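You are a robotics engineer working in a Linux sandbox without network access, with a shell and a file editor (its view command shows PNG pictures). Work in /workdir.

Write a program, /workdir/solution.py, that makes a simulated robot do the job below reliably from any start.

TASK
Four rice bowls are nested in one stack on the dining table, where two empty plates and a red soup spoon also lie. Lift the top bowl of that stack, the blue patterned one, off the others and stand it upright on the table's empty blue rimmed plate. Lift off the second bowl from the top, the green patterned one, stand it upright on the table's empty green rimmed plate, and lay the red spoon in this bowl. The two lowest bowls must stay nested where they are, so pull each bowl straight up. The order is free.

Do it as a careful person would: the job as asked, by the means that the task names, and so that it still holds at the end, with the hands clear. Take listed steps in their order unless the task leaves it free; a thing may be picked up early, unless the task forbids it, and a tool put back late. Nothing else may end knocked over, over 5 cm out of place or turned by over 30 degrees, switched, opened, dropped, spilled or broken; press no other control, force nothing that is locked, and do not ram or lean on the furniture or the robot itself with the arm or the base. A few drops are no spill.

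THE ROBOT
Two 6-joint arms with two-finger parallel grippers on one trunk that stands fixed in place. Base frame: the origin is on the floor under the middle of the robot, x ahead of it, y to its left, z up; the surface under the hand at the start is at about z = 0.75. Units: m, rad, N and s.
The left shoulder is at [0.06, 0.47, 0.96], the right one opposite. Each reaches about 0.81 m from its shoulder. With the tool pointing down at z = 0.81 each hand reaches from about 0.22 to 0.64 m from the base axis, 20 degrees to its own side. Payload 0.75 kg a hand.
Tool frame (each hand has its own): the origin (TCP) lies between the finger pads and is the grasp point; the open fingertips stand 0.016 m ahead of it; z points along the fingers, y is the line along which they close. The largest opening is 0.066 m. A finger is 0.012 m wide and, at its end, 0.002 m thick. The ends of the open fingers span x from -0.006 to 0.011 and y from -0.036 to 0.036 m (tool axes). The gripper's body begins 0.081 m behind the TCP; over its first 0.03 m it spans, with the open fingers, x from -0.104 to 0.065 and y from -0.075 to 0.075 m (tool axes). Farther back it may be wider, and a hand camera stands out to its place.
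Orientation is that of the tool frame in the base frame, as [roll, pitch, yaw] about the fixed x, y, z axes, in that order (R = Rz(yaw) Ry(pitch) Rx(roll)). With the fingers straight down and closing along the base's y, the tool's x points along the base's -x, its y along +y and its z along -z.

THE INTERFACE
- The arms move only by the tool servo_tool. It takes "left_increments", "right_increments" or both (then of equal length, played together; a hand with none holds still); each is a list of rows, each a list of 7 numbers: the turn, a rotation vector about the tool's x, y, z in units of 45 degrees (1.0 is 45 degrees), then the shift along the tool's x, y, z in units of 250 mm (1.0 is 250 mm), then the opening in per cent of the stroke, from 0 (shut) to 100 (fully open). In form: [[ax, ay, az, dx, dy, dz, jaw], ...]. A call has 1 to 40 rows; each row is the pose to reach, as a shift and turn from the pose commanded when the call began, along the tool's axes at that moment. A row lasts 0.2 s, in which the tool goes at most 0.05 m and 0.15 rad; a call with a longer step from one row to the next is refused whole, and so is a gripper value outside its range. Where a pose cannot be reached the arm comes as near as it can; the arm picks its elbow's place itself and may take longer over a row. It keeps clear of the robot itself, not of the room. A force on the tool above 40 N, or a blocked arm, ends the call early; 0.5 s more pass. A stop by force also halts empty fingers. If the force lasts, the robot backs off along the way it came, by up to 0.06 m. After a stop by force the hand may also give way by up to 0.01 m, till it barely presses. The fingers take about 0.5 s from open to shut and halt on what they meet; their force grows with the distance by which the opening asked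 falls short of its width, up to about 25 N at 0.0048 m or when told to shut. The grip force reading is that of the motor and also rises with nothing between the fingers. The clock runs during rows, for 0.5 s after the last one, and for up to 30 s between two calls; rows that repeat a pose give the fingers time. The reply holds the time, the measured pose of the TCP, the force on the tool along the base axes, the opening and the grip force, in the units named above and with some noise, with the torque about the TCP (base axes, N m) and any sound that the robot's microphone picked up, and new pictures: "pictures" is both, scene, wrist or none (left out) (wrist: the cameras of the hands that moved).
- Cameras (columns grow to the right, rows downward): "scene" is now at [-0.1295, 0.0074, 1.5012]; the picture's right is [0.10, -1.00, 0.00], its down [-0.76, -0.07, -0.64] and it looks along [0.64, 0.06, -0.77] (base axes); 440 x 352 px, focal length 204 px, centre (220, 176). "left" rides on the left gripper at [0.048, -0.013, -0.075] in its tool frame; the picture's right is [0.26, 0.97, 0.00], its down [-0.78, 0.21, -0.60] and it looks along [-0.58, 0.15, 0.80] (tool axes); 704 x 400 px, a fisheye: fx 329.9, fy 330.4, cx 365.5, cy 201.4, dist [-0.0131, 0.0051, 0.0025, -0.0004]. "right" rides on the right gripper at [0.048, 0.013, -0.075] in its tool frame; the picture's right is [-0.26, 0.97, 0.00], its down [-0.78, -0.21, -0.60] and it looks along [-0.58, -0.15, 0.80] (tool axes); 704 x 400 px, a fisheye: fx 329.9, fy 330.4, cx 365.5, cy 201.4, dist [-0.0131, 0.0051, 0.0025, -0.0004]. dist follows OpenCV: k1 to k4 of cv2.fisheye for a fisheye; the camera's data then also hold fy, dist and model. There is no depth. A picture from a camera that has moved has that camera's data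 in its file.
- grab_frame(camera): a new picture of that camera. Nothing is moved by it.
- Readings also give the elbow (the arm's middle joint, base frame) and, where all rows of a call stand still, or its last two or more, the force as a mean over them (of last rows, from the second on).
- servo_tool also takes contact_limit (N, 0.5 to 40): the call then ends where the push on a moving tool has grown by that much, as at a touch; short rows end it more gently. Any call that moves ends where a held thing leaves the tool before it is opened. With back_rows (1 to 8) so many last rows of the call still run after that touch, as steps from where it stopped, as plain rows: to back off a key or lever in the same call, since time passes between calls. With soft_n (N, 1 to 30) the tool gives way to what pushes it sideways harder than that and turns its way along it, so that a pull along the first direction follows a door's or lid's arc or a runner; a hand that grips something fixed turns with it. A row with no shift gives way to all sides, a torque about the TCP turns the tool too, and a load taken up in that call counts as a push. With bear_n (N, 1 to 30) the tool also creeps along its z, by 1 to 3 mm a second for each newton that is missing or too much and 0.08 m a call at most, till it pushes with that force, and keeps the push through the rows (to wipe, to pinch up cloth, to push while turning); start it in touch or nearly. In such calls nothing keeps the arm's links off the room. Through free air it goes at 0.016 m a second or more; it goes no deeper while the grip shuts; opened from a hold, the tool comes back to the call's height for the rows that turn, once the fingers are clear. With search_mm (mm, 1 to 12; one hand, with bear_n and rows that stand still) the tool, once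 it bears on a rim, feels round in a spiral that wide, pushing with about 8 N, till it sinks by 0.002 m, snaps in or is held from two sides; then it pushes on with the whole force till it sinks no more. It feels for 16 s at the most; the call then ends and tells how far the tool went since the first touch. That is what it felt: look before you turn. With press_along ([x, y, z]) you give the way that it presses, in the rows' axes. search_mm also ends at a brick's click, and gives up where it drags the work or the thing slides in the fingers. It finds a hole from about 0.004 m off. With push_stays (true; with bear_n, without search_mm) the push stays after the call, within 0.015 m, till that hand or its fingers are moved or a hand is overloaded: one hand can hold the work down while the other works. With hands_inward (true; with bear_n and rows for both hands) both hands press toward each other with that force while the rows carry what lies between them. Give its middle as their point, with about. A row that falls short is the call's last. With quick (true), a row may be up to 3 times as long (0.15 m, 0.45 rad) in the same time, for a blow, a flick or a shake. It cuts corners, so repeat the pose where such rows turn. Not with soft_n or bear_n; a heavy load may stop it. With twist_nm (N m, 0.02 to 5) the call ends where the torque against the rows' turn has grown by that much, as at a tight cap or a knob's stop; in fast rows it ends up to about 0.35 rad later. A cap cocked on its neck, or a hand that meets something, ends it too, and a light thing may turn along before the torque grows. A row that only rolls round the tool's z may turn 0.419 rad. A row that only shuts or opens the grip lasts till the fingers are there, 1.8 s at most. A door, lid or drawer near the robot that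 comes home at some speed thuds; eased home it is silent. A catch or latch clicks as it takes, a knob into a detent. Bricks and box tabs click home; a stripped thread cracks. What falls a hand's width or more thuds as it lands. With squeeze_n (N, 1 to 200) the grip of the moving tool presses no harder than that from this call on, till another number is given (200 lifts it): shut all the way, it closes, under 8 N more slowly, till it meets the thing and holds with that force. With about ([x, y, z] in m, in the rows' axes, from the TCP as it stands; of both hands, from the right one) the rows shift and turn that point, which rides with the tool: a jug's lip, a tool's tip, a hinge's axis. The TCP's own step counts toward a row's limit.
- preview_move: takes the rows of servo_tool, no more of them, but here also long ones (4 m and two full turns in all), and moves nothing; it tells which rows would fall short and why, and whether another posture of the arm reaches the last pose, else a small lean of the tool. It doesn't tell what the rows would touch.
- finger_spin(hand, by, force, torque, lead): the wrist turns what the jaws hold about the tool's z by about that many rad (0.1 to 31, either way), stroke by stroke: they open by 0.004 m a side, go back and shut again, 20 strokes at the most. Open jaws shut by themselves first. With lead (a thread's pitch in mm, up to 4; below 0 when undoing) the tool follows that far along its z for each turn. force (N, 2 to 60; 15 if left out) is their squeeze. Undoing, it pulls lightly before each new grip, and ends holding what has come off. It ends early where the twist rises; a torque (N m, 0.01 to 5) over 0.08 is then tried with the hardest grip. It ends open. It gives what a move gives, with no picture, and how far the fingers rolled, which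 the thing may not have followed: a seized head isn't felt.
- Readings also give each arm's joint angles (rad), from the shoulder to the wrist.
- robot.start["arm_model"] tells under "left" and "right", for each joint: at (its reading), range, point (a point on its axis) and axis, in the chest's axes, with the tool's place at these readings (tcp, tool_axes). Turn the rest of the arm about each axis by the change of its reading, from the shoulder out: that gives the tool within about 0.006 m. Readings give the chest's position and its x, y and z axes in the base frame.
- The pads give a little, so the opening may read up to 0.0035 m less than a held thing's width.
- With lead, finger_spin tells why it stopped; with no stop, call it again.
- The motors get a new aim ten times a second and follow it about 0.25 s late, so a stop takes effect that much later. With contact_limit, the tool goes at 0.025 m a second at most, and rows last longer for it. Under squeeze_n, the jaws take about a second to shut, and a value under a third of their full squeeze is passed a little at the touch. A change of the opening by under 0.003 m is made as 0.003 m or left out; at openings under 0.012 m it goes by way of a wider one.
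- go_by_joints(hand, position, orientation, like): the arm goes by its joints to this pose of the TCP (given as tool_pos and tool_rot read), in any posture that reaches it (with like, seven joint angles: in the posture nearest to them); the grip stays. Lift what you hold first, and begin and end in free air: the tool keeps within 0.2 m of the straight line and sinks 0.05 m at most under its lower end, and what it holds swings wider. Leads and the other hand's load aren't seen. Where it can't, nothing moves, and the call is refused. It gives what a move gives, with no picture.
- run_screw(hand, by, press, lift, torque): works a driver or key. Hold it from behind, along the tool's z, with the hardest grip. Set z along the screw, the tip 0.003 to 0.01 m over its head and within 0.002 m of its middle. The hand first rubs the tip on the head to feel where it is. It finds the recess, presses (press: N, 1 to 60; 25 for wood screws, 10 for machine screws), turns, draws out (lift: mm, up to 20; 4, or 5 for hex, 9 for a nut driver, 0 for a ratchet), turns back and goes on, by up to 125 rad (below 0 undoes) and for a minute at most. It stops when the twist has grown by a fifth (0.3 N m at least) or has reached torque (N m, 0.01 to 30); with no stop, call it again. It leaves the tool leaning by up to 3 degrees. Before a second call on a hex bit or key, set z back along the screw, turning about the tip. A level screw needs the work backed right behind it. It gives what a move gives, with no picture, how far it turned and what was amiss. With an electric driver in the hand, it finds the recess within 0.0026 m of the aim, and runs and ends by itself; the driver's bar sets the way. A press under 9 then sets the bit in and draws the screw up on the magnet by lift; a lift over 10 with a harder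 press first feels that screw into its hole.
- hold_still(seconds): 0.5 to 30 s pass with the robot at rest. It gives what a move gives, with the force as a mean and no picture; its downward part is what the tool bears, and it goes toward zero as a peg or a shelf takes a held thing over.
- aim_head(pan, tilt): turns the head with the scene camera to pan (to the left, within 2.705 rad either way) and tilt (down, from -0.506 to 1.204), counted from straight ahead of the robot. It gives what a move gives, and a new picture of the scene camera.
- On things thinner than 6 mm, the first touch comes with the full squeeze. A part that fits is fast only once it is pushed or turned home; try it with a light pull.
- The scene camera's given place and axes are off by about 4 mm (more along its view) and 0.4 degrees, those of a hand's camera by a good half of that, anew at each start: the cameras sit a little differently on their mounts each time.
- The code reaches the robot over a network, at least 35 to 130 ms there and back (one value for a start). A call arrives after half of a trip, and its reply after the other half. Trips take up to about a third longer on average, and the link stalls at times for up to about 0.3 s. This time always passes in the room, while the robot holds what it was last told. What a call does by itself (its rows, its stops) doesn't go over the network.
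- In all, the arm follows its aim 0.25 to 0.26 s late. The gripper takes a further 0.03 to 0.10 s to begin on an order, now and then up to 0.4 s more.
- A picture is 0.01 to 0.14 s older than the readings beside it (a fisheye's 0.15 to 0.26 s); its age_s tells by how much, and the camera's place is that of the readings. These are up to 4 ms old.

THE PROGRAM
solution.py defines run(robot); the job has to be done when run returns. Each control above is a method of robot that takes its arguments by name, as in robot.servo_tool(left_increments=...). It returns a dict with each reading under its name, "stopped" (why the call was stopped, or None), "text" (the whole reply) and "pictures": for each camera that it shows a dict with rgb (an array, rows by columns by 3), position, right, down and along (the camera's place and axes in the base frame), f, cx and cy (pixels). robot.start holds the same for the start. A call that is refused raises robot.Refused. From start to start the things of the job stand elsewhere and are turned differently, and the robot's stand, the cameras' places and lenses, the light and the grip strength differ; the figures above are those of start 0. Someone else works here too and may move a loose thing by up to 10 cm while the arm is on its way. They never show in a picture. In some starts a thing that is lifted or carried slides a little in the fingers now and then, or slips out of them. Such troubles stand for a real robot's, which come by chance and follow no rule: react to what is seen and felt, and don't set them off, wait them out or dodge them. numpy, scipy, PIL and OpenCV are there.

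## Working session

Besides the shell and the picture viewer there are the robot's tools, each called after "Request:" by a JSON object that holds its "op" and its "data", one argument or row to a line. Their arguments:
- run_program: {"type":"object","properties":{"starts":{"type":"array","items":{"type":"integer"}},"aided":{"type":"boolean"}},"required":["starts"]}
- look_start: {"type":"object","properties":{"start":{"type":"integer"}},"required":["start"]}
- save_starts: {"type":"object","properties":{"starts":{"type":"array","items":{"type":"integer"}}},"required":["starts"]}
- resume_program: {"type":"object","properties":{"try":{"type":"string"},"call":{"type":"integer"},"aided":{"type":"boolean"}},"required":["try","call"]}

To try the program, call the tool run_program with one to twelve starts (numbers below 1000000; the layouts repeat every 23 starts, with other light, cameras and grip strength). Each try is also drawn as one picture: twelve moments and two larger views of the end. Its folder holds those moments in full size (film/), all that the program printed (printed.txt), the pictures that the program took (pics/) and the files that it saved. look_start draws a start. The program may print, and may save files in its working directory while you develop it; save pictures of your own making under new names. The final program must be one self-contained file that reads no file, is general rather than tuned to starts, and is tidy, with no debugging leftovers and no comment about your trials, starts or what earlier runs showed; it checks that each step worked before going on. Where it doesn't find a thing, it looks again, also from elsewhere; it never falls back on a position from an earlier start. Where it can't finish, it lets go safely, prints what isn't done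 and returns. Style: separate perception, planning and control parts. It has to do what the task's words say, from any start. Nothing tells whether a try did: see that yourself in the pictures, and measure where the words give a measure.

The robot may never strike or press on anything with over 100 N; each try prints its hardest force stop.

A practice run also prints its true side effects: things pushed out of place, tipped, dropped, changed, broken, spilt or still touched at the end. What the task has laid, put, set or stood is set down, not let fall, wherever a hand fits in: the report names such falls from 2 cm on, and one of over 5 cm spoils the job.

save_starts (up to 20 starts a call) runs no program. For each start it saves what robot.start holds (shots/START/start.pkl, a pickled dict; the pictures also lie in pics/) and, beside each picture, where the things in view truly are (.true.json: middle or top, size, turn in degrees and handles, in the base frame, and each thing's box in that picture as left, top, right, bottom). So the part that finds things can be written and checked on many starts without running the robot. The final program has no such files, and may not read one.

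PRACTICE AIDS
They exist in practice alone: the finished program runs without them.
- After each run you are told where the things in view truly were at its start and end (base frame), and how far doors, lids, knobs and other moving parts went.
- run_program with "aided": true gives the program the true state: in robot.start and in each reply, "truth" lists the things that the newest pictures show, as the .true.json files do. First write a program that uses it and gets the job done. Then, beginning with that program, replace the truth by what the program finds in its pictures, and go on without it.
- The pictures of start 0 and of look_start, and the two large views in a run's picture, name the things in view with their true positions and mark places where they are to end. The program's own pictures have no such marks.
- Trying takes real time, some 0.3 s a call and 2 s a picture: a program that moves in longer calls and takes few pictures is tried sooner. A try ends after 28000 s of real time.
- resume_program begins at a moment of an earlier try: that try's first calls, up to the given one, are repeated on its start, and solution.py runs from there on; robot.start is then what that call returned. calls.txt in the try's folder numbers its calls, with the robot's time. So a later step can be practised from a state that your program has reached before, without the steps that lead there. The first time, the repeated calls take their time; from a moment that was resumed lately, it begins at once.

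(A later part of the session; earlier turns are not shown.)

```bash
cd /workdir && cat src/p4.py src/p5.py src/p6.py
```

```text
# ======================================================================================
# Perception: the spoon
# ======================================================================================

class Spoon(Thing):
    """The red spoon. Its frame lies on the table under its middle, with x toward the handle's end."""

    HEAD = np.array([-0.0325, 0.0, 0.011])  # the middle of the head's rim
    HEAD_SIZE = np.array([0.0243, 0.0169, 0.0])
    HANDLE = np.array([[-0.008, 0.0, 0.010], [0.051, 0.0, 0.0246]])
    HANDLE_WIDTH = 0.0126
    doubt = np.array([0.01, 0.01, 0.0, 0.0, 0.0, 0.15])

    @property
    def top(self):
        return self.pose.to_outer(self.HANDLE[0])

    @classmethod
    def contour(cls, margin=0.0):
        """A closed line round head and handle, this far outside their edges."""
        side = (cls.HANDLE_WIDTH / 2 + margin) * np.array([0.0, 1.0, 0.0])
        along = np.linspace(*cls.HANDLE, 26)[1:]
        end = cls.HANDLE[1] + [margin, 0.0, 0.0] + np.outer(np.linspace(-0.6, 0.6, 5), side)
        head = cls.HEAD + circle(1.0, 0.0, 48)[4:-3] * (cls.HEAD_SIZE + [margin, margin, 0.0])
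        return np.vstack([head, along - side, end, along[::-1] + side])

    def in_view(self, shot, local, others):
        """The pixels of these points of the spoon, and which of them are in view."""
        points = self.pose.to_outer(local)
        pixels = shot.project(points)
        free = shot.sees(pixels)
        for other in others:
            free &= ~other.covers(shot.camera.p, points, 0.001)
        return pixels, free

    def outline(self, shot, others):
        local = self.contour()
        pixels, free = self.in_view(shot, local, others)
        return local[free], pixels[free], outward_normals(pixels)[free]

    @staticmethod
    def contrast(shot):
        return shot.redness


def bright_red(shot):
    """From 0 for wood and china to 1 for bright red; dark red counts for little."""
    red, blue = shot.rgb[..., 0].astype(np.float32), shot.rgb[..., 2]
    hue = np.clip((shot.redness / (red + 20) - 0.12) / 0.25, 0, 1)
    wood = (red - blue > 50) & (hue == 0)
    level = np.median(red[wood]) if wood.any() else 180.0
    return hue * np.clip((red / level - 0.4) / 0.35, 0, 1)


def red_spots(shot, red, count):
    """Places on the table where something red is as large as the spoon's head."""
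    cell = 0.003
    grid = table_grid(cell, 0.04, TABLE_Z + Spoon.HEAD[2])
    flat = sample(red, shot.project(grid))
    score = cv2.GaussianBlur(flat, (0, 0), 0.007 / cell) - cv2.GaussianBlur(flat, (0, 0), 0.02 / cell)
    peaks = (score == cv2.dilate(score, np.ones((9, 9)))) & (score > 0.1)
    return grid[peaks][np.argsort(-score[peaks])[:count]]


def find_spoon(shot, camera_at, screens, last=None):
    """The spoon on the table with the sighting that shows it, or None.

    Near the pose where it was last seen, less of it has to be in view than elsewhere.
    """
    red = bright_red(shot)
    inside, outside = Spoon.contour(-0.005), Spoon.contour(0.006)

    def likeness(spoon):
        pixels, free = spoon.in_view(shot, np.vstack([inside, outside]), screens)
        return ((sample(red, pixels) - 0.3) * free) @ np.repeat([1, -1], len(inside)) / len(inside)

    searches = []
    if last is not None:
        steps = np.linspace(-0.018, 0.018, 7)
        searches.append((35, [last @ Pose([along, across, 0.0]) for along in steps[::2] for across in steps]))
    for spot in red_spots(shot, red, 6):
        turns = [turn(yaw * UP) for yaw in np.arange(0, 2 * np.pi, 0.12)]
        searches.append((60, [Pose(spot - R @ Spoon.HEAD, R) for R in turns]))
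    for least, poses in searches:
        spoon = max(map(Spoon, poses), key=likeness)
        if likeness(spoon) > 0.25:
            seen = Sighting(shot, [spoon], camera_at, WIDE_REACHES[1:], screens=screens)
            if seen.support[spoon] >= max(least, 0.65 * seen.expected[spoon]):
                find_spoon.last = (round(likeness(spoon), 2), seen.support[spoon], seen.expected[spoon])  #D
                return spoon.at(seen.pose[spoon]), seen
    find_spoon.last = None  #D
    return None


def red_area_in(shot, bowl):
    """How much red is seen through the bowl's mouth, in square metres of that mouth."""
    cell = 0.002
    offsets = np.mgrid[-0.05:0.05:cell, -0.05:0.05:cell].reshape(2, -1).T
    offsets = offsets[np.linalg.norm(offsets, axis=1) < 0.05]
    pixels = shot.project(bowl.top + np.pad(offsets, ((0, 0), (0, 1))))
    return float(np.sum(sample(bright_red(shot), pixels) > 0.3)) * cell ** 2


# ======================================================================================
# Planning: views
# ======================================================================================

TRAVEL_Z = 0.95


def park_pose(arm):
    return Pose([0.30, 0.35 * arm.sign, 1.03], np.diag([-1.0, 1.0, -1.0]))


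def toward_shoulder(arm, point):
    return heading(bearing(arm.kinematics.shoulder - point))


def viewing_pose(arm, point, pitch, distance, rise):
    """A pose short of this point whose camera faces it from the side of the arm's shoulder."""
    outward = toward_shoulder(arm, point)
    z = -np.cos(pitch) * UP - np.sin(pitch) * outward
    x = np.cos(pitch) * outward - np.sin(pitch) * UP
    return Pose(point + distance * outward + rise * UP, np.column_stack([x, np.cross(z, x), z]))


def top_view(arm, dish):
    return viewing_pose(arm, dish.top, 0.0, 0.03, 0.0)


def slanting_view(arm, dish):
    """The pose from which a bowl's far rim stands out against the table, not against its plate."""
    return viewing_pose(arm, dish.top, 0.0, 0.08, 0.0)


def side_view(arm, stack):
    """The pose from which the camera sees the bands under the stack's rims."""
    return viewing_pose(arm, stack.top, 0.38, 0.10, -0.03)


# ======================================================================================
# Planning: bowls
# ======================================================================================

PINCH_BEARING = np.radians(112.5)  # each hand pinches on its own side, a little toward the robot
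PINCH_LEAN = 0.29  # the fingers lie along the bowl's sloping wall
PINCH_DEPTH = 0.006  # of the fingertips under the rim; the next rim is BOWL_PITCH under it
PINCH_RADIUS = 0.0532
RIM_OPENING = 0.034


def rim_pinch(arm, bowl, side, depth=PINCH_DEPTH):
    """The pose that pinches the top bowl's wall at this bearing from its middle."""
    axis = bowl.pose.R[:, 2]
    outward = unit(heading(side) - axis * (heading(side) @ axis))
    z = -np.cos(PINCH_LEAN) * axis - np.sin(PINCH_LEAN) * outward
    y = (np.cos(PINCH_LEAN) * outward - np.sin(PINCH_LEAN) * axis) * arm.sign
    rim = bowl.top + PINCH_RADIUS * outward
    return Pose(rim + (depth - FINGER_TIP) * z, np.column_stack([np.cross(y, z), y, z]))


def seat_on(dish):
    """Where the foot of a bowl rests on this plate or in this bowl."""
    rise = len(dish.rims) * BOWL_PITCH if dish.body else PLATE_FLOOR
    return dish.pose.p + rise * UP


def setting_pose(arm, bowl, base, side):
    """The pose in which the held bowl stands upright on the base, with the hand at this bearing."""
    yaw = side - bearing(bowl.pose.to_inner([0.0, 0.0, FINGER_TIP]))
    return Pose(seat_on(base), turn(yaw * UP)) @ bowl.pose.inverse()


def low_path(start, end, dishes, margin):
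    """Poses of a bowl from over start to over end, as low as the dishes on the way allow."""
    twist, path = start.twist_to(end), []
    count = int(max(np.linalg.norm(twist[:2]), np.linalg.norm(twist[3:]) / 3.5) / 0.02) + 2
    for part in np.linspace(0, 1, count):
        pose = start.nudged(part * twist)
        floor = max(dish.summit - max(level_distance(pose.p, dish.top) - dish.radius - 0.035, 0.0)
                    for dish in dishes)
        pose.p[2] = max(floor, TABLE_Z + PLATE_HEIGHT) + margin
        path.append(pose)
    return path


# ======================================================================================
# Planning: the spoon
# ======================================================================================

SPOON_OPENING = 0.032
SPOON_GRIP = np.array([0.005, 0.0, 0.012])  # on the handle, a little behind the head
SPOON_HEEL = np.array([-0.045, 0.0, 0.0])  # the front of the head's flat underside
EASY_REACH = 0.555  # from shoulder to wrist; a straighter arm reads its friction as a large force


def box_points(xs, ys, z):
    return np.array([[x, y, z] for x in xs for y in ys])


# The underside of the hand in the tool frame: the rail, the two brackets and the fingers' roots.
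HAND_BODY = np.vstack([box_points((-0.022, 0.022), np.linspace(-0.075, 0.075, 7), -0.081),
                       box_points((0.04, 0.065), (-0.025, 0.0, 0.025), -0.068),
                       box_points((-0.06, -0.08, -0.104), (-0.035, 0.0, 0.035), -0.1),
                       box_points((-0.02, 0.02), (-0.045, 0.045), -0.05)])
FINGERS = np.vstack([box_points((-0.016, 0.016), (-0.033, 0.033), -0.02),
                     box_points((0.0, 0.009), (-0.018, 0.018), FINGER_TIP)])


def clearance(points, dishes):
    """How far these points stay from the dishes."""
    gaps = [np.inf]
    for dish in dishes:
        radii, heights = np.array(sorted(dish.rims + dish.body, key=lambda ring: ring[1])).T
        local = dish.pose.to_inner(points)
        beside = np.hypot(local[:, 0], local[:, 1]) - np.interp(local[:, 2] + 0.01, heights, radii)
        gaps.append(np.maximum(beside, local[:, 2] - heights[-1]).min())
    return min(gaps)


def backed_off(hand, distance):
    return hand.shifted(-distance * hand.R[:, 2])


def spoon_grasps(arm, spoon, dishes):
    """Clear poses of the hand on the spoon's handle, each with a cost and the spoon's pose in the hand.

    A hand that closes a little askew turns the spoon into line. What stands beyond the spoon is
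    not measured, so the hand is kept on the near side of it as far as that can be done.
    """
    grip = spoon.to_outer(SPOON_GRIP)
    outward = bearing(toward_shoulder(arm, grip))
    for lean, swing, askew, flip in itertools.product(np.arange(0.1, 0.95, 0.1), (-0.6, -0.3, 0.0, 0.3, 0.6),
                                                      (-0.5, -0.25, 0.0, 0.25, 0.5), (1, -1)):
        along = heading(bearing(spoon.R[:, 0]) + askew)
        z = -np.cos(lean) * UP - np.sin(lean) * heading(outward + swing)
        y = flip * unit(np.cross(z, along))
        x = np.cross(y, z)
        depth = (grip[2] - TABLE_Z - 0.002 - 0.009 * abs(y[2]) - 0.004 * abs(x[2])) / np.cos(lean)
        hand = Pose(grip + (depth - FINGER_TIP) * z - 0.004 * x, np.column_stack([x, y, z]))
        points = np.vstack([HAND_BODY, FINGERS])
        gap = min(clearance(backed_off(hand, back).to_outer(points), dishes) for back in (0.0, 0.03))
        if gap > 0.003:
            ahead = hand.to_outer(HAND_BODY)[:, 0].max() - grip[0]
            facing = np.arccos(np.clip(unit(x * [1, 1, 0]) @ heading(outward), -1, 1))
            reach = np.linalg.norm(hand.to_outer(arm.kinematics.wrist) - arm.kinematics.shoulder)
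            cost = (lean ** 2 + 3 * y[2] ** 2 + 2 * askew ** 2 + 0.1 * facing ** 2 + 25 * max(ahead - 0.035, 0.0)
                    + 100 * max(0.013 - gap, 0.0) + 400 * max(reach - EASY_REACH, 0.0) ** 2)
            aligned = turn(askew * UP) @ spoon.R
            yield cost, hand, hand.inverse() @ Pose(grip - aligned @ SPOON_GRIP, aligned)


def spoon_layings(arm, start, held, bowl, dishes):
    """Clear poses that hold the spoon just over its rest in the bowl, with their costs.

    The handle is kept away from the part of the rim by which the bowl is still to be lifted.
    """
    for yaw, dip in itertools.product(np.arange(0, 2 * np.pi, np.pi / 12), (0.38, 0.2)):
        if bowl.handled_at is not None and np.cos(yaw - bowl.handled_at) > np.cos(1.1):
            continue
        R = turn(yaw * UP) @ turn([0.0, -dip, 0.0])
        heel = bowl.top - 0.014 * heading(yaw) + (0.084 * (0.38 - dip) - 0.042) * UP
        hand = Pose(heel - R @ SPOON_HEEL, R) @ held.inverse()
        if clearance(hand.to_outer(HAND_BODY), dishes) > 0.01:
            swing = np.linalg.norm(start.twist_to(hand)[3:])
            away = max(hand.R[:, 2] @ toward_shoulder(arm, bowl.top), 0.0)
            yield 0.15 * swing ** 2 + 3 * (0.38 - dip) + 2 * away, hand


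def cheapest(options, feasible):
    return next((option for option in sorted(options, key=lambda option: option[0]) if feasible(option)), None)


def plan_laying(arm, start, held, bowl, dishes):
    """The best pose that lays the spoon in the bowl, or None."""
    best = cheapest(spoon_layings(arm, start, held, bowl, dishes), lambda option: arm.reaches(option[1]))


def plan_spoon_grasp(arm, spoon, bowl, dishes):
    """The best grasp from which this arm can lay the spoon in the bowl, or None."""
    def feasible(option):
        _, hand, held = option
        return (arm.reaches(hand) and arm.reaches(backed_off(hand, 0.1))
                and plan_laying(arm, hand, held, bowl, dishes) is not None)

    return cheapest(spoon_grasps(arm, spoon, dishes), feasible)


# ======================================================================================
# Control: one arm
# ======================================================================================

class Failure(Exception):
    """A step cannot be done."""


class Slip(Failure):
    """The held thing has left the fingers."""


class Blocked(Failure):
    """The hand has met something on its way."""


class Arm:
    """An arm that is commanded in true poses, making up for its friction and its reading errors."""

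    PLAY = np.array([2.0, 18.0, 9.0, 3.0, 5.0, 3.0]) * 1e-3  # how far each joint trails its aim
    EMPTY = 0.001  # shut jaws that are no wider than this hold nothing

    def __init__(self, robot, side):
        self.robot, self.side = robot, side
        self.sign = 1 if side == "left" else -1
        self.kinematics = Kinematics(robot.start, side)
        self.offset = np.zeros(6)  # true joint angles less the read ones
        self.doubt = np.diag(np.radians([1.0, 1.0, 1.2, 2.0, 2.0, 2.5]) ** 2)
        self.lead = np.zeros(6)
        self.jaw = MAX_OPENING
        self.load = None  # the held thing, with its pose in the tool frame
        self.taken_at = None  # the tool's pose when it took that thing
        self.oriented = False
        self._read(robot.start)
        self.aim = self.joints
        self.told_seat = self.reading.inverse() @ told_camera(robot.start["pictures"][side])
        self.seat = self.told_seat  # the camera's pose in the tool frame

    @property
    def pose(self):
        return self.kinematics.forward(self.joints + self.offset)

    def _read(self, reply):
        self.joints = np.array(reply[self.side + "_joint angles"])[self.kinematics.moving]
        self.opening = reply[self.side + "_opening"]
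        rotation = Rotation.from_euler("xyz", reply[self.side + "_tool_rot"]).as_matrix()
        self._read_tool(Pose(reply[self.side + "_tool_pos"], rotation))

    def _read_tool(self, tool):
        self.reading = tool
        joints = self.kinematics.inverse(tool, self.joints)
        self.joints = self.joints if joints is None else joints

    # ---- camera ----

    def _picture(self):
        """A new picture; its camera's told place is also the newest reading of the arm."""
        picture = self.robot.grab_frame(camera=self.side)["pictures"][self.side]
        self._read_tool(told_camera(picture) @ self.told_seat.inverse())
        return picture

    def calibrate_camera(self, picture=None):
        """Finds the camera's seat from the open fingers; tells how well their outline fitted."""
        picture = picture or self._picture()
        self.seat, quality = locate_hand_camera(picture, self.told_seat, self.opening)
        return quality

    def shot(self):
        picture = self._picture()
        return Shot(picture, self.pose @ self.seat).hide_robot()

    def camera_at(self, error):
        offset = self.offset + np.linalg.cholesky(self.doubt) @ error
        return self.kinematics.forward(self.joints + offset) @ self.seat

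    def learn(self, sighting):
        root = np.linalg.cholesky(self.doubt)
        self.offset = self.offset + root @ sighting.camera_error
        self.doubt = root @ sighting.camera_doubt @ root.T
        self.oriented = True

    def _forget(self, degrees):
        """The reading errors change with posture and load."""
        self.doubt = self.doubt + np.eye(6) * np.radians(degrees) ** 2

    # ---- motion ----

    def reaches(self, goal):
        """Whether the pose is well within reach, in the posture that the arm works in."""
        goal = goal.shifted(-0.008 * toward_shoulder(self, goal.p))
        base = -bearing(goal.p - self.kinematics.shoulder)
        roll = base + bearing(-goal.R[:, 0])
        joints = self.kinematics.inverse(goal, [base, 0.5, 1.6, 0.0, 1.0, roll])
        return joints is not None and joints[4] > 0.25 and abs(joints[5]) < 2.8

    def trace(self, goals, step=0.024):
        """True joint angles along straight lines through the goals, or None if they are out of reach."""
        path, pose = [self.joints + self.offset], self.pose
        for goal in goals:
            twist = pose.twist_to(goal)
            length = max(np.linalg.norm(twist[:3]), np.linalg.norm(twist[3:]) / 3.5)
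            for part in np.linspace(0, 1, int(length / step) + 2)[1:]:
                path.append(self.kinematics.inverse(pose.nudged(part * twist), path[-1]))
                if path[-1] is None:
                    return None
            pose = goal

    def move(self, *goals, step=0.024, jaw=None, steady=False):
        """Goes along straight lines through the goals, by this step in each row.

        A joint that turns back is led by its play. With steady, the leads stay as they are, which
        is more exact for going on in the same direction.
        """
        path = self.trace(goals, step)
        if path is None:
            raise Failure(f"the {self.side} arm cannot reach {np.round(goals[-1].p, 2)}")
        sag = self.aim - self.joints - self.lead
        lead, aims = self.lead, [self.aim]
        for joints, change in zip(path[1:], np.diff(path, axis=0)):
            if not steady:
                lead = np.clip(lead + 10 * change, -self.PLAY, self.PLAY)
            aim = joints - self.offset + sag + lead
            aims += list(np.linspace(aims[-1], aim, self._rows_between(aims[-1], aim) + 1)[1:])
        self.jaw = self.jaw if jaw is None else jaw
        before = self.joints
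        stopped = self._play(aims[1:] + aims[-1:])
        self._forget(0.1 + 0.6 * np.abs(self.joints - before).max())
        sliding = ((self.joints - before) * np.sign(lead) > 0.002) & (np.abs(lead) >= self.PLAY)
        remaining = np.clip(self.aim - sag - self.joints, -self.PLAY, self.PLAY)
        self.lead = remaining if stopped else np.where(sliding, lead, remaining)
        self._check(stopped)

    def _rows_between(self, aim, following):
        twist = self.kinematics.forward(aim).twist_to(self.kinematics.forward(following))
        return int(max(np.linalg.norm(twist[:3]) / 0.04, np.linalg.norm(twist[3:]) / 0.12)) + 1

    def _play(self, aims, **options):
        """Sends the aims as rows; returns why they were cut short, if they were."""
        for first in range(0, len(aims), 40):
            origin, rows = self.kinematics.forward(self.aim).inverse(), []
            for aim in aims[first:first + 40]:
                change = origin @ self.kinematics.forward(aim)
                row = [*rotvec_of(change.R) / (np.pi / 4), *change.p / 0.25, 100 * self.jaw / MAX_OPENING]
                rows.append([float(value) for value in row])
                self.aim = aim
            reply = self.robot.servo_tool(**{self.side + "_increments": rows}, **options)
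            self._read(reply)
            if reply["stopped"]:
                self.aim = self.joints
                return reply["stopped"]
        return None

    def _check(self, stopped):
        if self.load is not None and self.opening < self.EMPTY:
            self.load = None
            raise Slip(f"the thing slipped from the {self.side} hand")
        if stopped:
            raise Blocked(f"the {self.side} arm was stopped: {stopped}")

    def settle(self, goal, step, tolerance):
        """Goes on to the goal in the same direction, and again while it stays short of it."""
        for _ in range(3):
            self.move(goal, step=step, steady=True)
            if (goal.p - self.pose.p) @ goal.R[:, 2] < tolerance:
                return

    def rise(self, z, step=0.024):
        """Straight up to this height, or as far toward it as the arm reaches."""
        for height in np.arange(z - self.pose.p[2], 0.003, -0.01):
            goal = self.pose.shifted(height * UP)
            if self.trace([goal], step) is not None:
                return self.move(goal, step=step)

    def set_jaw(self, opening):
        self.jaw = opening
        self._check(self._play([self.aim] * 3))

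    def take(self, load):
        self.load, self.taken_at = load, self.pose
        self._forget(0.4)

    def release(self, opening):
        self.load = None
        self.set_jaw(opening)
        self._forget(0.4)
```

```bash
cd /workdir && cat src/p7.py src/p8.py
```

```text
# ======================================================================================
# Control: looking, taking and setting down
# ======================================================================================

ONE_WALL = 0.0045  # jaws that stay wider than this may hold two bowls' walls


class Workplace:
    """The robot at the table: what it knows of the things, and the skills that handle them."""

    def __init__(self, robot):
        self.robot = robot
        self.left, self.right = Arm(robot, "left"), Arm(robot, "right")
        self.dishes, self.spoon = [], None

    def other(self, arm):
        return self.left if arm is self.right else self.right

    # ---- looking ----

    def prepare(self):
        """Takes both hands out of the head's view and calibrates their cameras."""
        for arm in (self.left, self.right):
            quality = arm.calibrate_camera(self.robot.start["pictures"][arm.side])
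            self.park(arm)
            if quality < 0.75:
                arm.calibrate_camera()

    def park(self, arm):
        if level_distance(arm.pose.p, park_pose(arm).p) > 0.03:
            arm.rise(TRAVEL_Z)
            arm.move(park_pose(arm))

    def scene_shots(self):
        """Pictures from the head, each with another aim."""
        for pan, tilt in ((0.0, 0.9), (0.25, 1.05), (-0.25, 0.8)):
            yield Shot(self.robot.aim_head(pan=pan, tilt=tilt)["pictures"]["scene"]).hide_robot()

    def look(self, arm):
        """Corrects the arm's errors and the dishes' places by a new picture of the hand's camera."""
        shot, screens = arm.shot(), []
        if isinstance(arm.load, Dish):
            screens.append(arm.load.at(arm.pose @ arm.load.pose))
        elif isinstance(arm.load, Spoon):
            shot.hide(shot.redness > 20)
        reaches = NEAR_REACHES if arm.oriented else WIDE_REACHES
        seen = follow_dishes(shot, self.dishes, arm.camera_at, reaches, screens)
        before = arm.pose  #D
        if any(map(seen.shows, self.dishes)):
            arm.learn(seen)
            shot.camera = arm.pose @ arm.seat
        note('look', arm.side, d=before.twist_to(arm.pose), sup=[(seen.support[d], seen.expected[d]) for d in self.dishes], pos=[d.top for d in self.dishes], offset=arm.offset, doubt=arm.doubt, ok=True, shot=(shot.camera.p, shot.camera.R), hand=(arm.pose.p, arm.pose.R), dishes=[(d.pose.p, d.pose.R, d.rims) for d in self.dishes + screens])  #D
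        return shot, seen

    def look_for(self, arm, dish, may_hide=False):
        """A new picture if it shows the dish, or, with may_hide, could not have shown it."""
        shot, seen = self.look(arm)
        return shot if seen.vouches(dish) or (may_hide and not seen.misses(dish)) else None

    def look_for_spoon(self, arm):
        """Tells whether a new picture shows the spoon on the table, and notes where it lies."""
        shot, _ = self.look(arm)
        screens = [dish for dish in self.dishes if dish.body]
        found = find_spoon(shot, arm.camera_at, screens, self.spoon and self.spoon.pose)
        before = arm.pose  #D
        if found:
            self.spoon, seen = found
            arm.learn(seen)
        note('spoon', q=find_spoon.last, p=self.spoon.pose.p if found else 0, yaw=round(np.degrees(bearing(self.spoon.pose.R[:, 0]))) if found else 0, err=arm.pose.p - before.p)  #D
        return found is not None

    def search(self, arm, dish):
        """Looks for a dish that is not where it was: from higher up, then from the head."""
        note('search')  #D
        arm.rise(TRAVEL_Z + 0.03)
        if self.look_for(arm, dish):
            return
        for shot in self.scene_shots():
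            if follow_dishes(shot, self.dishes, lambda _: shot.camera, SCENE_REACHES).vouches(dish):
                return
            self.park(arm)
        raise Failure("a dish is no longer to be seen")

    def approach(self, arm, dish, goal, heights, jaw=None, may_hide=False):
        """Comes down over goal(), which follows the dish, and looks from each of these heights.

        Begins anew from the top wherever the dish turns out to be elsewhere. Returns the last picture.
        """
        self.park(self.other(arm))
        for _ in range(5):
            for stage, height in enumerate(heights):
                arm.move(goal().shifted(height * UP), step=0.024 if stage == 0 else 0.012, jaw=jaw)
                shot = self.look_for(arm, dish, may_hide or stage > 0)
                if not shot:
                    self.search(arm, dish)
                    break
                if level_distance(arm.pose.p, goal().p) > (0.03 if stage == 0 else 0.01):
                    arm.rise(goal().p[2] + heights[0])
                    break
            else:
                return shot
        raise Failure("the hand does not get over the dish")

    def put_back(self, arm):
        """Lets go of what the hand still holds, at the place where it took it."""
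        over = arm.taken_at.shifted(0.08 * UP)
        arm.rise(over.p[2])
        arm.move(over)
        arm.move(arm.taken_at, step=0.006)
        arm.release(RIM_OPENING)
        arm.rise(over.p[2], step=0.012)

    # ---- bowls ----

    def pinch_rim(self, arm, stack):
        """Shuts the fingers on the wall of the top bowl, and of that one alone; returns their bearing."""
        def goal():
            return rim_pinch(arm, stack, side, depth)

        side, depth = PINCH_BEARING * arm.sign, PINCH_DEPTH
        for attempt in range(7):
            self.approach(arm, stack, goal, (0.09, 0.04, 0.016), jaw=RIM_OPENING)
            arm.move(goal().shifted(0.004 * UP), step=0.004, steady=True)
            if not self.look_for(arm, stack):
                continue
            arm.move(goal(), step=0.002, steady=True)
            error = arm.pose.p - goal().p
            note('pinch', err=error)  #D
            if -0.0015 < error[2] < 0.002 and np.linalg.norm(error[:2]) < 0.004:
                arm.set_jaw(0.012)
                arm.set_jaw(0.0)
                note('shut', err=arm.pose.p - goal().p, opening=arm.opening)  #D
                if arm.EMPTY < arm.opening < ONE_WALL:
                    return side
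                depth += 0.001 if arm.opening < arm.EMPTY else -0.0007
                side += 0.3 * arm.sign * (attempt % 2)
                arm.set_jaw(RIM_OPENING)
            arm.rise(arm.pose.p[2] + 0.03, step=0.012)
        raise Failure("the fingers do not get hold of one bowl's rim")

    def lift_bowl(self, arm, stack):
        """Takes the top bowl and begins to pull it straight up; returns the fingers' bearing."""
        side = self.pinch_rim(arm, stack)
        pose = stack.pose @ Pose((len(stack.rims) - 1) * BOWL_PITCH * UP)
        arm.take(Dish.bowls((0, 0)).at(arm.pose.inverse() @ pose))
        stack.recount(-1)
        if not stack.rims:
            self.dishes.remove(stack)
        arm.move(arm.pose.shifted(0.02 * UP), step=0.004)
        return side

    def set_bowl(self, arm, base, side):
        """Carries the held bowl low to this plate or bowl and lets go of it there."""
        def goal():
            return setting_pose(arm, arm.load, base, side)

        for _ in range(5):
            held = arm.load.pose
            path = [pose @ held.inverse() for pose in low_path(arm.pose @ held, goal() @ held, self.dishes, 0.014)]
            arm.move(path[0], *path)
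            if not self.look_for(arm, base):
                self.search(arm, base)
            elif level_distance(arm.pose.p, goal().p) < 0.015:
                break
        else:
            raise Failure("the bowl does not get over its place")
        arm.move(goal().shifted(0.012 * UP), step=0.012)
        arm.move(goal().shifted(-0.001 * UP), step=0.003, steady=True)
        note('set', err=arm.pose.p - goal().p)  #D
        arm.shot()  #D
        arm.release(0.012)
        arm.set_jaw(RIM_OPENING)
        arm.rise(arm.pose.p[2] + 0.05, step=0.012)

    def move_bowl(self, arm, stack, base):
        try:
            self.set_bowl(arm, base, self.lift_bowl(arm, stack))
        except Slip:
            survey(self, arm)  #D
            raise
        if base.body:
            bowls = base
            bowls.recount(+1)
        else:
            bowls = Dish.bowls(base.pose.p, 1, seat_on(base)[2])
            bowls.under = base
            self.dishes.append(bowls)
        self.approach(arm, bowls, lambda: slanting_view(arm, bowls), (0.09,))
        return bowls

    # ---- the spoon ----

    def search_spoon(self, first):
        """Looks for the spoon from where this hand is, and then from over each dish with either hand."""
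        if self.look_for_spoon(first):
            return
        for arm, dish in itertools.product((first, self.other(first)), self.dishes):
            goal = top_view(arm, dish).shifted((TRAVEL_Z - dish.top[2]) * UP)
            if dish.under is None and arm.reaches(goal):
                self.park(self.other(arm))
                arm.rise(TRAVEL_Z - 0.04)
                arm.move(goal, jaw=MAX_OPENING)
                if self.look_for_spoon(arm):
                    return
        raise Failure("the red spoon is not to be seen")

    def take_spoon(self, arm, hand, held):
        """Takes the spoon by this planned grasp; tells whether it was still there and is held."""
        grasp = self.spoon.pose.inverse() @ hand
        self.park(self.other(arm))
        arm.rise(TRAVEL_Z - 0.04)
        for distance, step, slack in ((0.14, 0.024, 0.022), (0.07, 0.014, 0.014), (0.03, 0.01, 0.01)):
            before = self.spoon.pose
            arm.move(backed_off(before @ grasp, distance), step=step, jaw=0.05)
            found = self.look_for_spoon(arm)
            change = before.twist_to(self.spoon.pose)
            if not found or np.linalg.norm(change[:3]) > slack or abs(change[5]) > 0.2:
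                arm.move(backed_off(arm.pose, 0.14 - distance))
                return False
        hand = self.spoon.pose @ grasp
        arm.move(backed_off(hand, 0.012), step=0.005, jaw=SPOON_OPENING, steady=True)
        arm.settle(hand, 0.004, 0.003)
        note('spoon at', err=hand.to_inner(arm.pose.p))  #D
        arm.set_jaw(0.02)
        arm.set_jaw(0.0)
        note('spoon shut', err=hand.to_inner(arm.pose.p), opening=arm.opening)  #D
        if arm.opening > 0.004:
            arm.take(Spoon(held))
        else:
            arm.set_jaw(SPOON_OPENING)
        arm.move(backed_off(arm.pose, 0.03), step=0.008)
        arm.move(backed_off(hand, 0.1))
        return arm.load is not None

    def lay_spoon(self, arm, bowl):
        """Brings the held spoon head down into the bowl and lets go of it just over its rest."""
        hand = plan_laying(arm, arm.pose, arm.load.pose, bowl, self.dishes)
        if hand is None:
            raise Failure("the spoon cannot be brought to the bowl")
        offset = hand.p - bowl.top
        self.approach(arm, bowl, lambda: Pose(bowl.top + offset, hand.R), (0.07, 0.035), may_hide=True)
        hand = Pose(bowl.top + offset, hand.R)
        arm.settle(hand, 0.006, 0.003)
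        note('lay', err=arm.pose.p - hand.p)  #D
        arm.shot()  #D
        arm.release(0.024)
        arm.move(backed_off(hand, 0.03), step=0.01)
        arm.rise(bowl.top[2] + 0.08)

    def holds_spoon(self, arm, bowl):
        shot = self.approach(arm, bowl, lambda: slanting_view(arm, bowl), (0.12,), jaw=MAX_OPENING)
        note('red area', area=round(red_area_in(shot, bowl) * 1e6))  #D
        return red_area_in(shot, bowl) > 0.0003


# ======================================================================================
# The job
# ======================================================================================

GOALS = {"blue": "the blue bowl upright on the blue rimmed plate",
         "green": "the green bowl upright on the green rimmed plate",
         "spoon": "the red spoon in the green bowl",
         "cover": "the bowl that was lifted aside nested in the stack again"}


class Job:
    def __init__(self, robot):
        self.place = Workplace(robot)
        self.stack, self.plates, self.bowls = None, {}, {}
        self.to_do = {"blue", "green", "spoon"}

    def arm_for(self, dish):
        return self.place.left if dish.top[1] > self.stack.top[1] else self.place.right

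    def find_dishes(self):
        """Finds the stack, and returns the plates round it, the nearest first."""
        for shot in self.place.scene_shots():
            stacks = find_dishes(shot, Dish.bowls((0, 0), BOWL_COUNT))
            plates = find_dishes(shot, Dish.plate((0, 0)), stacks[:1])
            if stacks:
                plates = [plate for plate in plates if level_distance(plate.top, stacks[0].top) < 0.36]
                if len(plates) >= 2:
                    self.stack = stacks[0]
                    self.place.dishes = [self.stack] + plates
                    return plates
        raise Failure("the stack and the two plates are not to be seen")

    def read_plates(self, plates):
        """Tells the plates apart by the colour of their rims."""
        for plate in sorted(plates, key=lambda plate: -plate.top[1]):
            arm, others = self.arm_for(plate), [dish for dish in self.place.dishes if dish is not plate]
            for height in (0.15, 0.12):
                shot = self.place.approach(arm, plate, lambda: top_view(arm, plate), (height,))
                colour = plate_colour(shot, plate, others)
                note('plate', colour)  #D
                if colour:
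                    self.plates[colour] = plate
                    break
        if len(self.plates) < 2:
            raise Failure("there is no blue rimmed and green rimmed plate to be seen")

    def read_stack(self):
        """The bowls' colours from the top down, read from the side."""
        first = self.arm_for(self.plates["blue"])
        for arm in (first, self.place.other(first)):
            self.place.approach(arm, self.stack, lambda: side_view(arm, self.stack), (0.11,))
            arm.move(side_view(arm, self.stack), step=0.012)
            shot = arm.shot()
            colours = band_colours(shot, self.stack)
            note('bands', colours, shot=(shot.camera.p, shot.camera.R), top=self.stack.top)  #D
            arm.rise(self.stack.top[2] + 0.08)
            if None not in colours and colours.count("blue") == colours.count("green") == 1:
                return colours
        raise Failure("the bowls' colours cannot be told")

    def serve(self, colour):
        """Stands the stack's top bowl on the plate of this colour."""
        plate = self.plates[colour]
        self.bowls[colour] = self.place.move_bowl(self.arm_for(plate), self.stack, plate)
        self.to_do.discard(colour)

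    def put_spoon(self, bowl, arm):
        """Lays the spoon in this bowl, with the hand that reaches both best; looks first with this one."""
        place = self.place
        for _ in range(6):
            place.search_spoon(arm)
            plans = [(plan_spoon_grasp(each, place.spoon.pose, bowl, place.dishes), each)
                     for each in (place.left, place.right)]
            plans = [(*plan, each) for plan, each in plans if plan]
            if not plans:
                raise Failure("no hand reaches both the spoon and the green bowl")
            cost, hand, held, arm = min(plans, key=lambda plan: plan[0])
            note('plan', arm.side, cost=round(cost, 2))  #D
            try:
                if not place.take_spoon(arm, hand, held):
                    continue
                place.lay_spoon(arm, bowl)
            except Slip:
                arm.rise(bowl.top[2] + 0.08)
            if place.holds_spoon(arm, bowl):
                return
        raise Failure("the spoon does not get into the green bowl")

    def try_spoon(self, bowl, arm):
        """The bowls are still to be served if the spoon fails."""
        try:
            self.put_spoon(bowl, arm)
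            self.to_do.discard("spoon")
        except Failure as failure:
            print(f"Spoon: {failure}.")
            self.withdraw()

    def do(self):
        place = self.place
        place.prepare()
        self.read_plates(self.find_dishes())
        colours = self.read_stack()
        order = "from the top the bowls are " + ", ".join(colours)
        if colours[0] != "blue":
            raise Failure(order + ": the blue one is not on top")
        self.serve("blue")
        holder, server = self.arm_for(self.plates["blue"]), self.arm_for(self.plates["green"])
        covered = colours[1] != "green"
        if covered:
            if colours[2] != "green" or not MAY_LIFT_COVERING_BOWL:
                raise Failure(order + ": the green one is among the two lowest, which must stay nested")
            print(f"Note: {order}; the {colours[1]} one is lifted aside and then nested in the lowest one.")
            self.to_do.add("cover")
            place.move_bowl(holder, self.stack, self.bowls["blue"])
        self.stack.handled_at = (PINCH_BEARING + 0.15) * server.sign
        self.try_spoon(self.stack, holder)
        self.serve("green")
        if not place.holds_spoon(server, self.bowls["green"]):
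            self.to_do.add("spoon")
            self.try_spoon(self.bowls["green"], server)
        if covered:
            place.move_bowl(holder, self.bowls["blue"], self.stack)
            self.to_do.discard("cover")

    def withdraw(self):
        for arm in (self.place.left, self.place.right):
            if arm.load is not None:
                self.place.put_back(arm)
            self.place.park(arm)


def run(robot):
    job = Job(robot)
    try:
        job.do()
    except Failure as failure:
        print(f"Stopped: {failure}.")
    job.withdraw()
    for goal in sorted(job.to_do):
        print(f"Not done: {GOALS[goal]}.")
```

```bash
cd /workdir && cat dev/mk.sh dev/rec.py dev/common.py dev/r1.py dev/x/p3b.py dev/x/e11.py dev/b12.py dev/show.py dev/pic.py; ls; ls runs 2>/dev/null | tail -30
```

```text
#!/bin/bash
# usage: mk.sh [extra files]  -> development build with the recorder
cd /workdir; cat src/p?.py "$@" dev/rec.py > solution.py; python3 -m py_compile solution.py && wc -l solution.py


# ---- development recorder (not part of the final program) ----
import pickle as _pickle, traceback as _tb
_LOG = []
def note(*a, **k):
    _LOG.append(('note', a, k))
class _Rec:
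    def __init__(s, robot):
        s._r = robot; s.start = robot.start; s.Refused = robot.Refused; _LOG.append(('start', {}, s._pack(robot.start)))
    def _pack(s, r):
        r = dict(r); r['pictures'] = {k: {**v, 'rgb': cv2.imencode('.png', np.asarray(v['rgb']))[1]} for k, v in (r.get('pictures') or {}).items()}
        return r
    def __getattr__(s, name):
        def call(**k):
            try: r = getattr(s._r, name)(**k)
            except s.Refused as e:
                _LOG.append((name, k, {'refused': str(e)})); raise
            _LOG.append((name, k, s._pack(r))); return r
        return call
def survey(W, arm):
    """dev: pictures of a fallen bowl from several places"""
    at = arm.pose.p - 0.05 * heading(PINCH_BEARING * arm.sign); at[2] = 0.80
    arm.set_jaw(MAX_OPENING); arm.rise(0.93)
    for swing, dist, rise in ((0, .03, .2), (0, .10, .13), (-.8, .07, .15), (.8, .07, .15), (-1.5, .06, .15), (1.5, .06, .15)):
        V = viewing_pose(arm, at, 0.0, dist, rise); Q = turn(swing * UP); V = Pose(at + Q @ (V.p - at), Q @ V.R)
        for lean in (0, .15, .3, .45):
            U = V.nudged(np.r_[0, 0, 0, lean * np.cross(UP, toward_shoulder(arm, at))], about=at)
            if np.linalg.norm(U.to_outer(arm.kinematics.wrist) - arm.kinematics.shoulder) < .57: break
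        try: arm.move(U)
        except Failure: continue
        s = arm.shot(); note('survey', arm.side, shot=(s.camera.p, s.camera.R), joints=arm.joints, offset=arm.offset, doubt=arm.doubt, seat=(arm.seat.p, arm.seat.R), at=at, dishes=[(d.pose.p, d.pose.R, d.rims) for d in W.dishes])
    W.park(arm); next(W.scene_shots())
_run = run
def run(robot):
    try: _run(_Rec(robot))
    except Exception: print(_tb.format_exc()[-900:])
    finally: _pickle.dump(_LOG, open('log.pkl', 'wb'))
import pickle, json, numpy as np, cv2
def load(s):
    return pickle.load(open(f'/workdir/shots/{s}/start.pkl','rb'))
def truth(s):
    T={}
    for c in ['scene','left','right']:
        for t in json.load(open(f'/workdir/shots/{s}/pics/000_{c}.true.json'))['things']:
            T.setdefault(t['name'],t)
    return T
def log(run):
    return pickle.load(open(f'/workdir/runs/{run}/log.pkl','rb'))
def sheet(ims,cols,name='v.png',scale=1.0,labels=None):
    ims=[np.ascontiguousarray(i) for i in ims]
    if scale!=1: ims=[cv2.resize(i,None,fx=scale,fy=scale,interpolation=cv2.INTER_AREA if scale<1 else cv2.INTER_CUBIC) for i in ims]
    H=max(i.shape[0] for i in ims); W=max(i.shape[1] for i in ims)
    ims=[cv2.copyMakeBorder(i,0,H-i.shape[0],0,W-i.shape[1],0) for i in ims]
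    if labels:
        for i,l in zip(ims,labels): cv2.putText(i,str(l),(4,14),0,0.5,(0,0,0),3); cv2.putText(i,str(l),(4,14),0,0.5,(255,255,0),1)
    while len(ims)%cols: ims.append(np.zeros_like(ims[0]))
    M=np.vstack([np.hstack(ims[i:i+cols]) for i in range(0,len(ims),cols)])
    cv2.imwrite('/workdir/dev/'+name,M[...,::-1])
import glob
def rlog(run):
    p=glob.glob(f'/workdir/runs/{run}*/log.pkl')[0] if '_' not in run else '/workdir/runs/%s_start%s/log.pkl'%tuple(run.replace('start','').split('_'))
    L=pickle.load(open(p,'rb'))
    for n,k,r in L:
        if n!='note':
            for v in r.get('pictures',{}).values(): v['rgb']=cv2.imdecode(v['rgb'],1)
    return L
np.set_printoptions(precision=1,suppress=True,linewidth=180)
def src(*n):
    import __main__
    exec(''.join(open(f'/workdir/src/p{i}.py').read() for i in n),__main__.__dict__)
from common import *
import sys,time
src(0,1,2,3,4)
from b12 import dishes_of
def views(run):
    L=rlog(run); S=[]
    for i,(n,k,r) in enumerate(L):
        if n=='note' and k[0]=='survey':
            K=Kinematics(L[0][2],k[1]); D=dishes_of(r); seat=Pose(*r['seat']); root=np.linalg.cholesky(r['doubt'])
            cam=lambda e: K.forward(r['joints']+r['offset']+root@e)@seat
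            shot=Shot(list(L[i-1][2]['pictures'].values())[0],Pose(*r['shot'])).hide_robot()
            plates=[d for d in D if not d.body]
            seen=Sighting(shot,plates,cam,NEAR_REACHES,screens=[d for d in D if d.body])
            if any(map(seen.shows,plates)): shot.camera=cam(seen.camera_error)
            S.append(shot); at=r['at']; last=i
    tr={t['name'][:3]:t for n,k,r in L[last-1:] if n!='note' for t in r.get('truth',[]) if 'rice' in t['name']}
    return S,D,at,tr
if __name__=='__main__':
    exec(open('x/p3b.py').read())
    ims=[]
    for run,j in (('027_23',0),('027_27',1),('027_28',1),('027_27',3),('027_30',1),('027_25',1)):
        S,D,at,tr=views(run); d=edge_nearness(S[j],D); im=S[j].rgb.copy(); im[d==0]=(255,0,255); ims.append(im[:300,100:630])
    sheet(ims,3)


# ======================================================================================
# Perception: a bowl that has fallen
# ======================================================================================

def edge_nearness(shot, known):
    """How far each pixel is from an edge of white china, but for the outlines of the known dishes."""
    light = cv2.GaussianBlur(shot.rgb[..., 2], (0, 0), 1.2)
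    edges = cv2.Canny(light, 12, 28, L2gradient=True) > 0
    china = cv2.morphologyEx((shot.paleness > -30).astype(np.uint8), cv2.MORPH_OPEN, np.ones((5, 5)))
    edges &= cv2.dilate(china, np.ones((5, 5))) > 0
    return cv2.distanceTransform((~edges | (shot.hidden > 0)).astype(np.uint8), cv2.DIST_L2, 3)

DROPS = {(0.308, 0.174): (0, 0.025), (0.31, 0.171): (0, 0.04), (0.307, 0.177): (0, 0.055), (0.309, 0.175): (0, 0.07), (0.265, 0.119): (0, 0.085), (0.366, 0.202): (0, 0.1), (0.359, 0.215): (0, 0.115), (0.315, 0.162): (0, 0.13), (0.381, 0.174): (1, 0.04), (0.26, 0.129): (1, 0.075), (0.362, 0.302): (1, 0.105), (0.33, 0.128): (1, 0.125)}
_set_bowl = Workplace.set_bowl
def set_bowl(self, arm, base, side):
    which, at = DROPS[tuple(round(v, 3) for v in self.robot.start["left_tool_pos"][:2])]
    self.count = getattr(self, "count", -1) + 1
    if self.count != which: return _set_bowl(self, arm, base, side)
    held = arm.load.pose; start = (arm.pose @ held).p
    path = [pose @ held.inverse() for pose in low_path(arm.pose @ held, setting_pose(arm, arm.load, base, side) @ held, self.dishes, 0.014)]
    k = min(range(len(path)), key=lambda i: abs(level_distance((path[i] @ held).p, start) - at))
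    goal = path[k].shifted(unit((path[-1].p - path[0].p) * [1, 1, 0]) * (at - level_distance((path[k] @ held).p, start)))
    arm.move(path[0], *path[:max(k, 1)], goal)
    note('drop', at=(arm.pose @ held).p)
    arm.release(0.012)
    raise Slip("test")
Workplace.set_bowl = set_bowl
def read_stack(self): return ["blue", "red", "green", "brown"]
Job.read_stack = read_stack
from common import *
import sys,time
if __name__=="__main__": src(0,1,2,3,4)
else:
    import __main__; globals().update({k:v for k,v in __main__.__dict__.items() if not k.startswith("__")})
def dishes_of(r):
    D=[]
    for p,R,rims in r['dishes']:
        d=Dish(p,rims,BOWL_BODY if rims[0][0]<0.07 else ()); d.pose=Pose(p,R); D.append(d)
    return D
def cam_model(L,i,deg=0.7):
    """camera_at for the look note at index i"""
    side=L[i][1][1]; lk=L[i][2]; K=Kinematics(L[0][2],side)
    j=i
    while L[j][0]!='servo_tool': j-=1
    q=K.inverse(Pose(*lk['hand']),np.array(L[j][2][side+'_joint angles'])[K.moving]); seat=Pose(*lk['hand']).inverse()@Pose(*lk['shot'])
    return lambda e: K.forward(q+np.radians(deg)*e)@seat
if __name__=='__main__':
  G=[]
  for run in sys.argv[1:]:
    L=rlog(run); last=None; print(run)
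    for i,(n,k,r) in enumerate(L):
        if n!='note':
            for t in r.get('truth') or []:
                if t['name'].startswith('melamine'): tr=t
        elif k[0]=='spoon' and L[i+1][0]=='note':
            lk=L[i+1][2]; pic=list(L[i-1][2]['pictures'].values())[0]
            shot=Shot(pic,Pose(*lk['shot'])).hide_robot(); t0=time.time(); cam=cam_model(L,i+1)
            f=find_spoon(shot,cam,[d for d in dishes_of(lk) if d.body],last)
            if f is None: print(' ',i,'none'); continue
            sp,seen=f; last=p=sp.pose; c=cam(seen.camera_error)
            print(' ',i,find_spoon.last,(p.p[:2]-tr['centre'][:2])*1e3, round(np.degrees(bearing(p.R[:,0]))-tr['yaw']),'cam z %.3f d'%c.p[2],(c.p-shot.camera.p)*1e3,'rms %.2f'%np.sqrt(np.median(seen.gaps[0]**2)),'%.2fs'%(time.time()-t0))
from common import *
import sys
def show(run,lo=0,hi=9999,only=None):
    L=rlog(run)
    for i,(n,k,r) in enumerate(L):
        if not lo<=i<=hi: continue
        if n=='note' and (not only or k[0] in only):
            if k[0]=='look': s=f"d {r['d'][:3]*1e3} {np.degrees(r['d'][3:])} {r['sup']} {'' if r['ok'] else 'LOST'}"
            elif k[0]=='held': s=f"d {r['d'][:3]*1e3} {np.degrees(r['d'][3:])} {r['sup']} tilt {np.degrees(r['tilt']):.1f}"
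            else: s=' '.join(f'{a} {np.round(np.array(b)*1e3,1) if a in ("err","opening","p") else b}' for a,b in r.items() if a not in('shot','top'))
            print(i,*k,' '.join(s.split()))
        elif n!='note' and r.get('stopped'): print(i,n,'t %.1f'%r['time'],'STOP',r['stopped'])
if __name__=='__main__': show(sys.argv[1],*map(int,sys.argv[2:4]))
from common import *
import sys
src(0,1,2,3)
def frame(L,i):
    """picture at or before log index i, with the fitted dishes of the following look note"""
    j=i
    while L[j][0]=='note' or not L[j][2].get('pictures'): j-=1
    pic=list(L[j][2]['pictures'].values())[0]; im=pic['rgb'].copy()
    if L[i][0]=='note' and 'dishes' in L[i][2]:
        r=L[i][2]; shot=Shot(pic,Pose(*r['shot']))
        for p,R,rims in r['dishes']:
            for q in shot.project(Pose(p,R).to_outer(circle(*rims[-1],40))): cv2.circle(im,tuple(int(v) for v in np.clip(np.round(q*8),-9e4,9e4)),10,(255,0,255),-1,cv2.LINE_AA,3)
    return im
if __name__=='__main__':
    ims=[];lab=[]
    for a in sys.argv[3:]:
        run,idx=a.split(':'); L=rlog(run)
        for i in idx.split(','): ims.append(frame(L,int(i))); lab.append(run+':'+i)
    sheet(ims,int(sys.argv[1]),scale=float(sys.argv[2]),labels=lab)
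__pycache__
dev
pics
runs
shots
solution.py
src
start0
018_start0
019_start4
019_start5
020_start10
021_start13
021_start8
022_start0
022_start5
022_start7
023_start0
023_start7
023_start9
024_start14
024_start19
024_start7
024_start9
025_start9
026_start9
027_start23
027_start24
027_start25
027_start26
027_start27
027_start28
027_start29
027_start30
027_start31
027_start32
027_start33
027_start34
```

```bash
cd /workdir/dev && export OMP_NUM_THREADS=1 && python3 r1.py && echo ok
```

```text
ok
```

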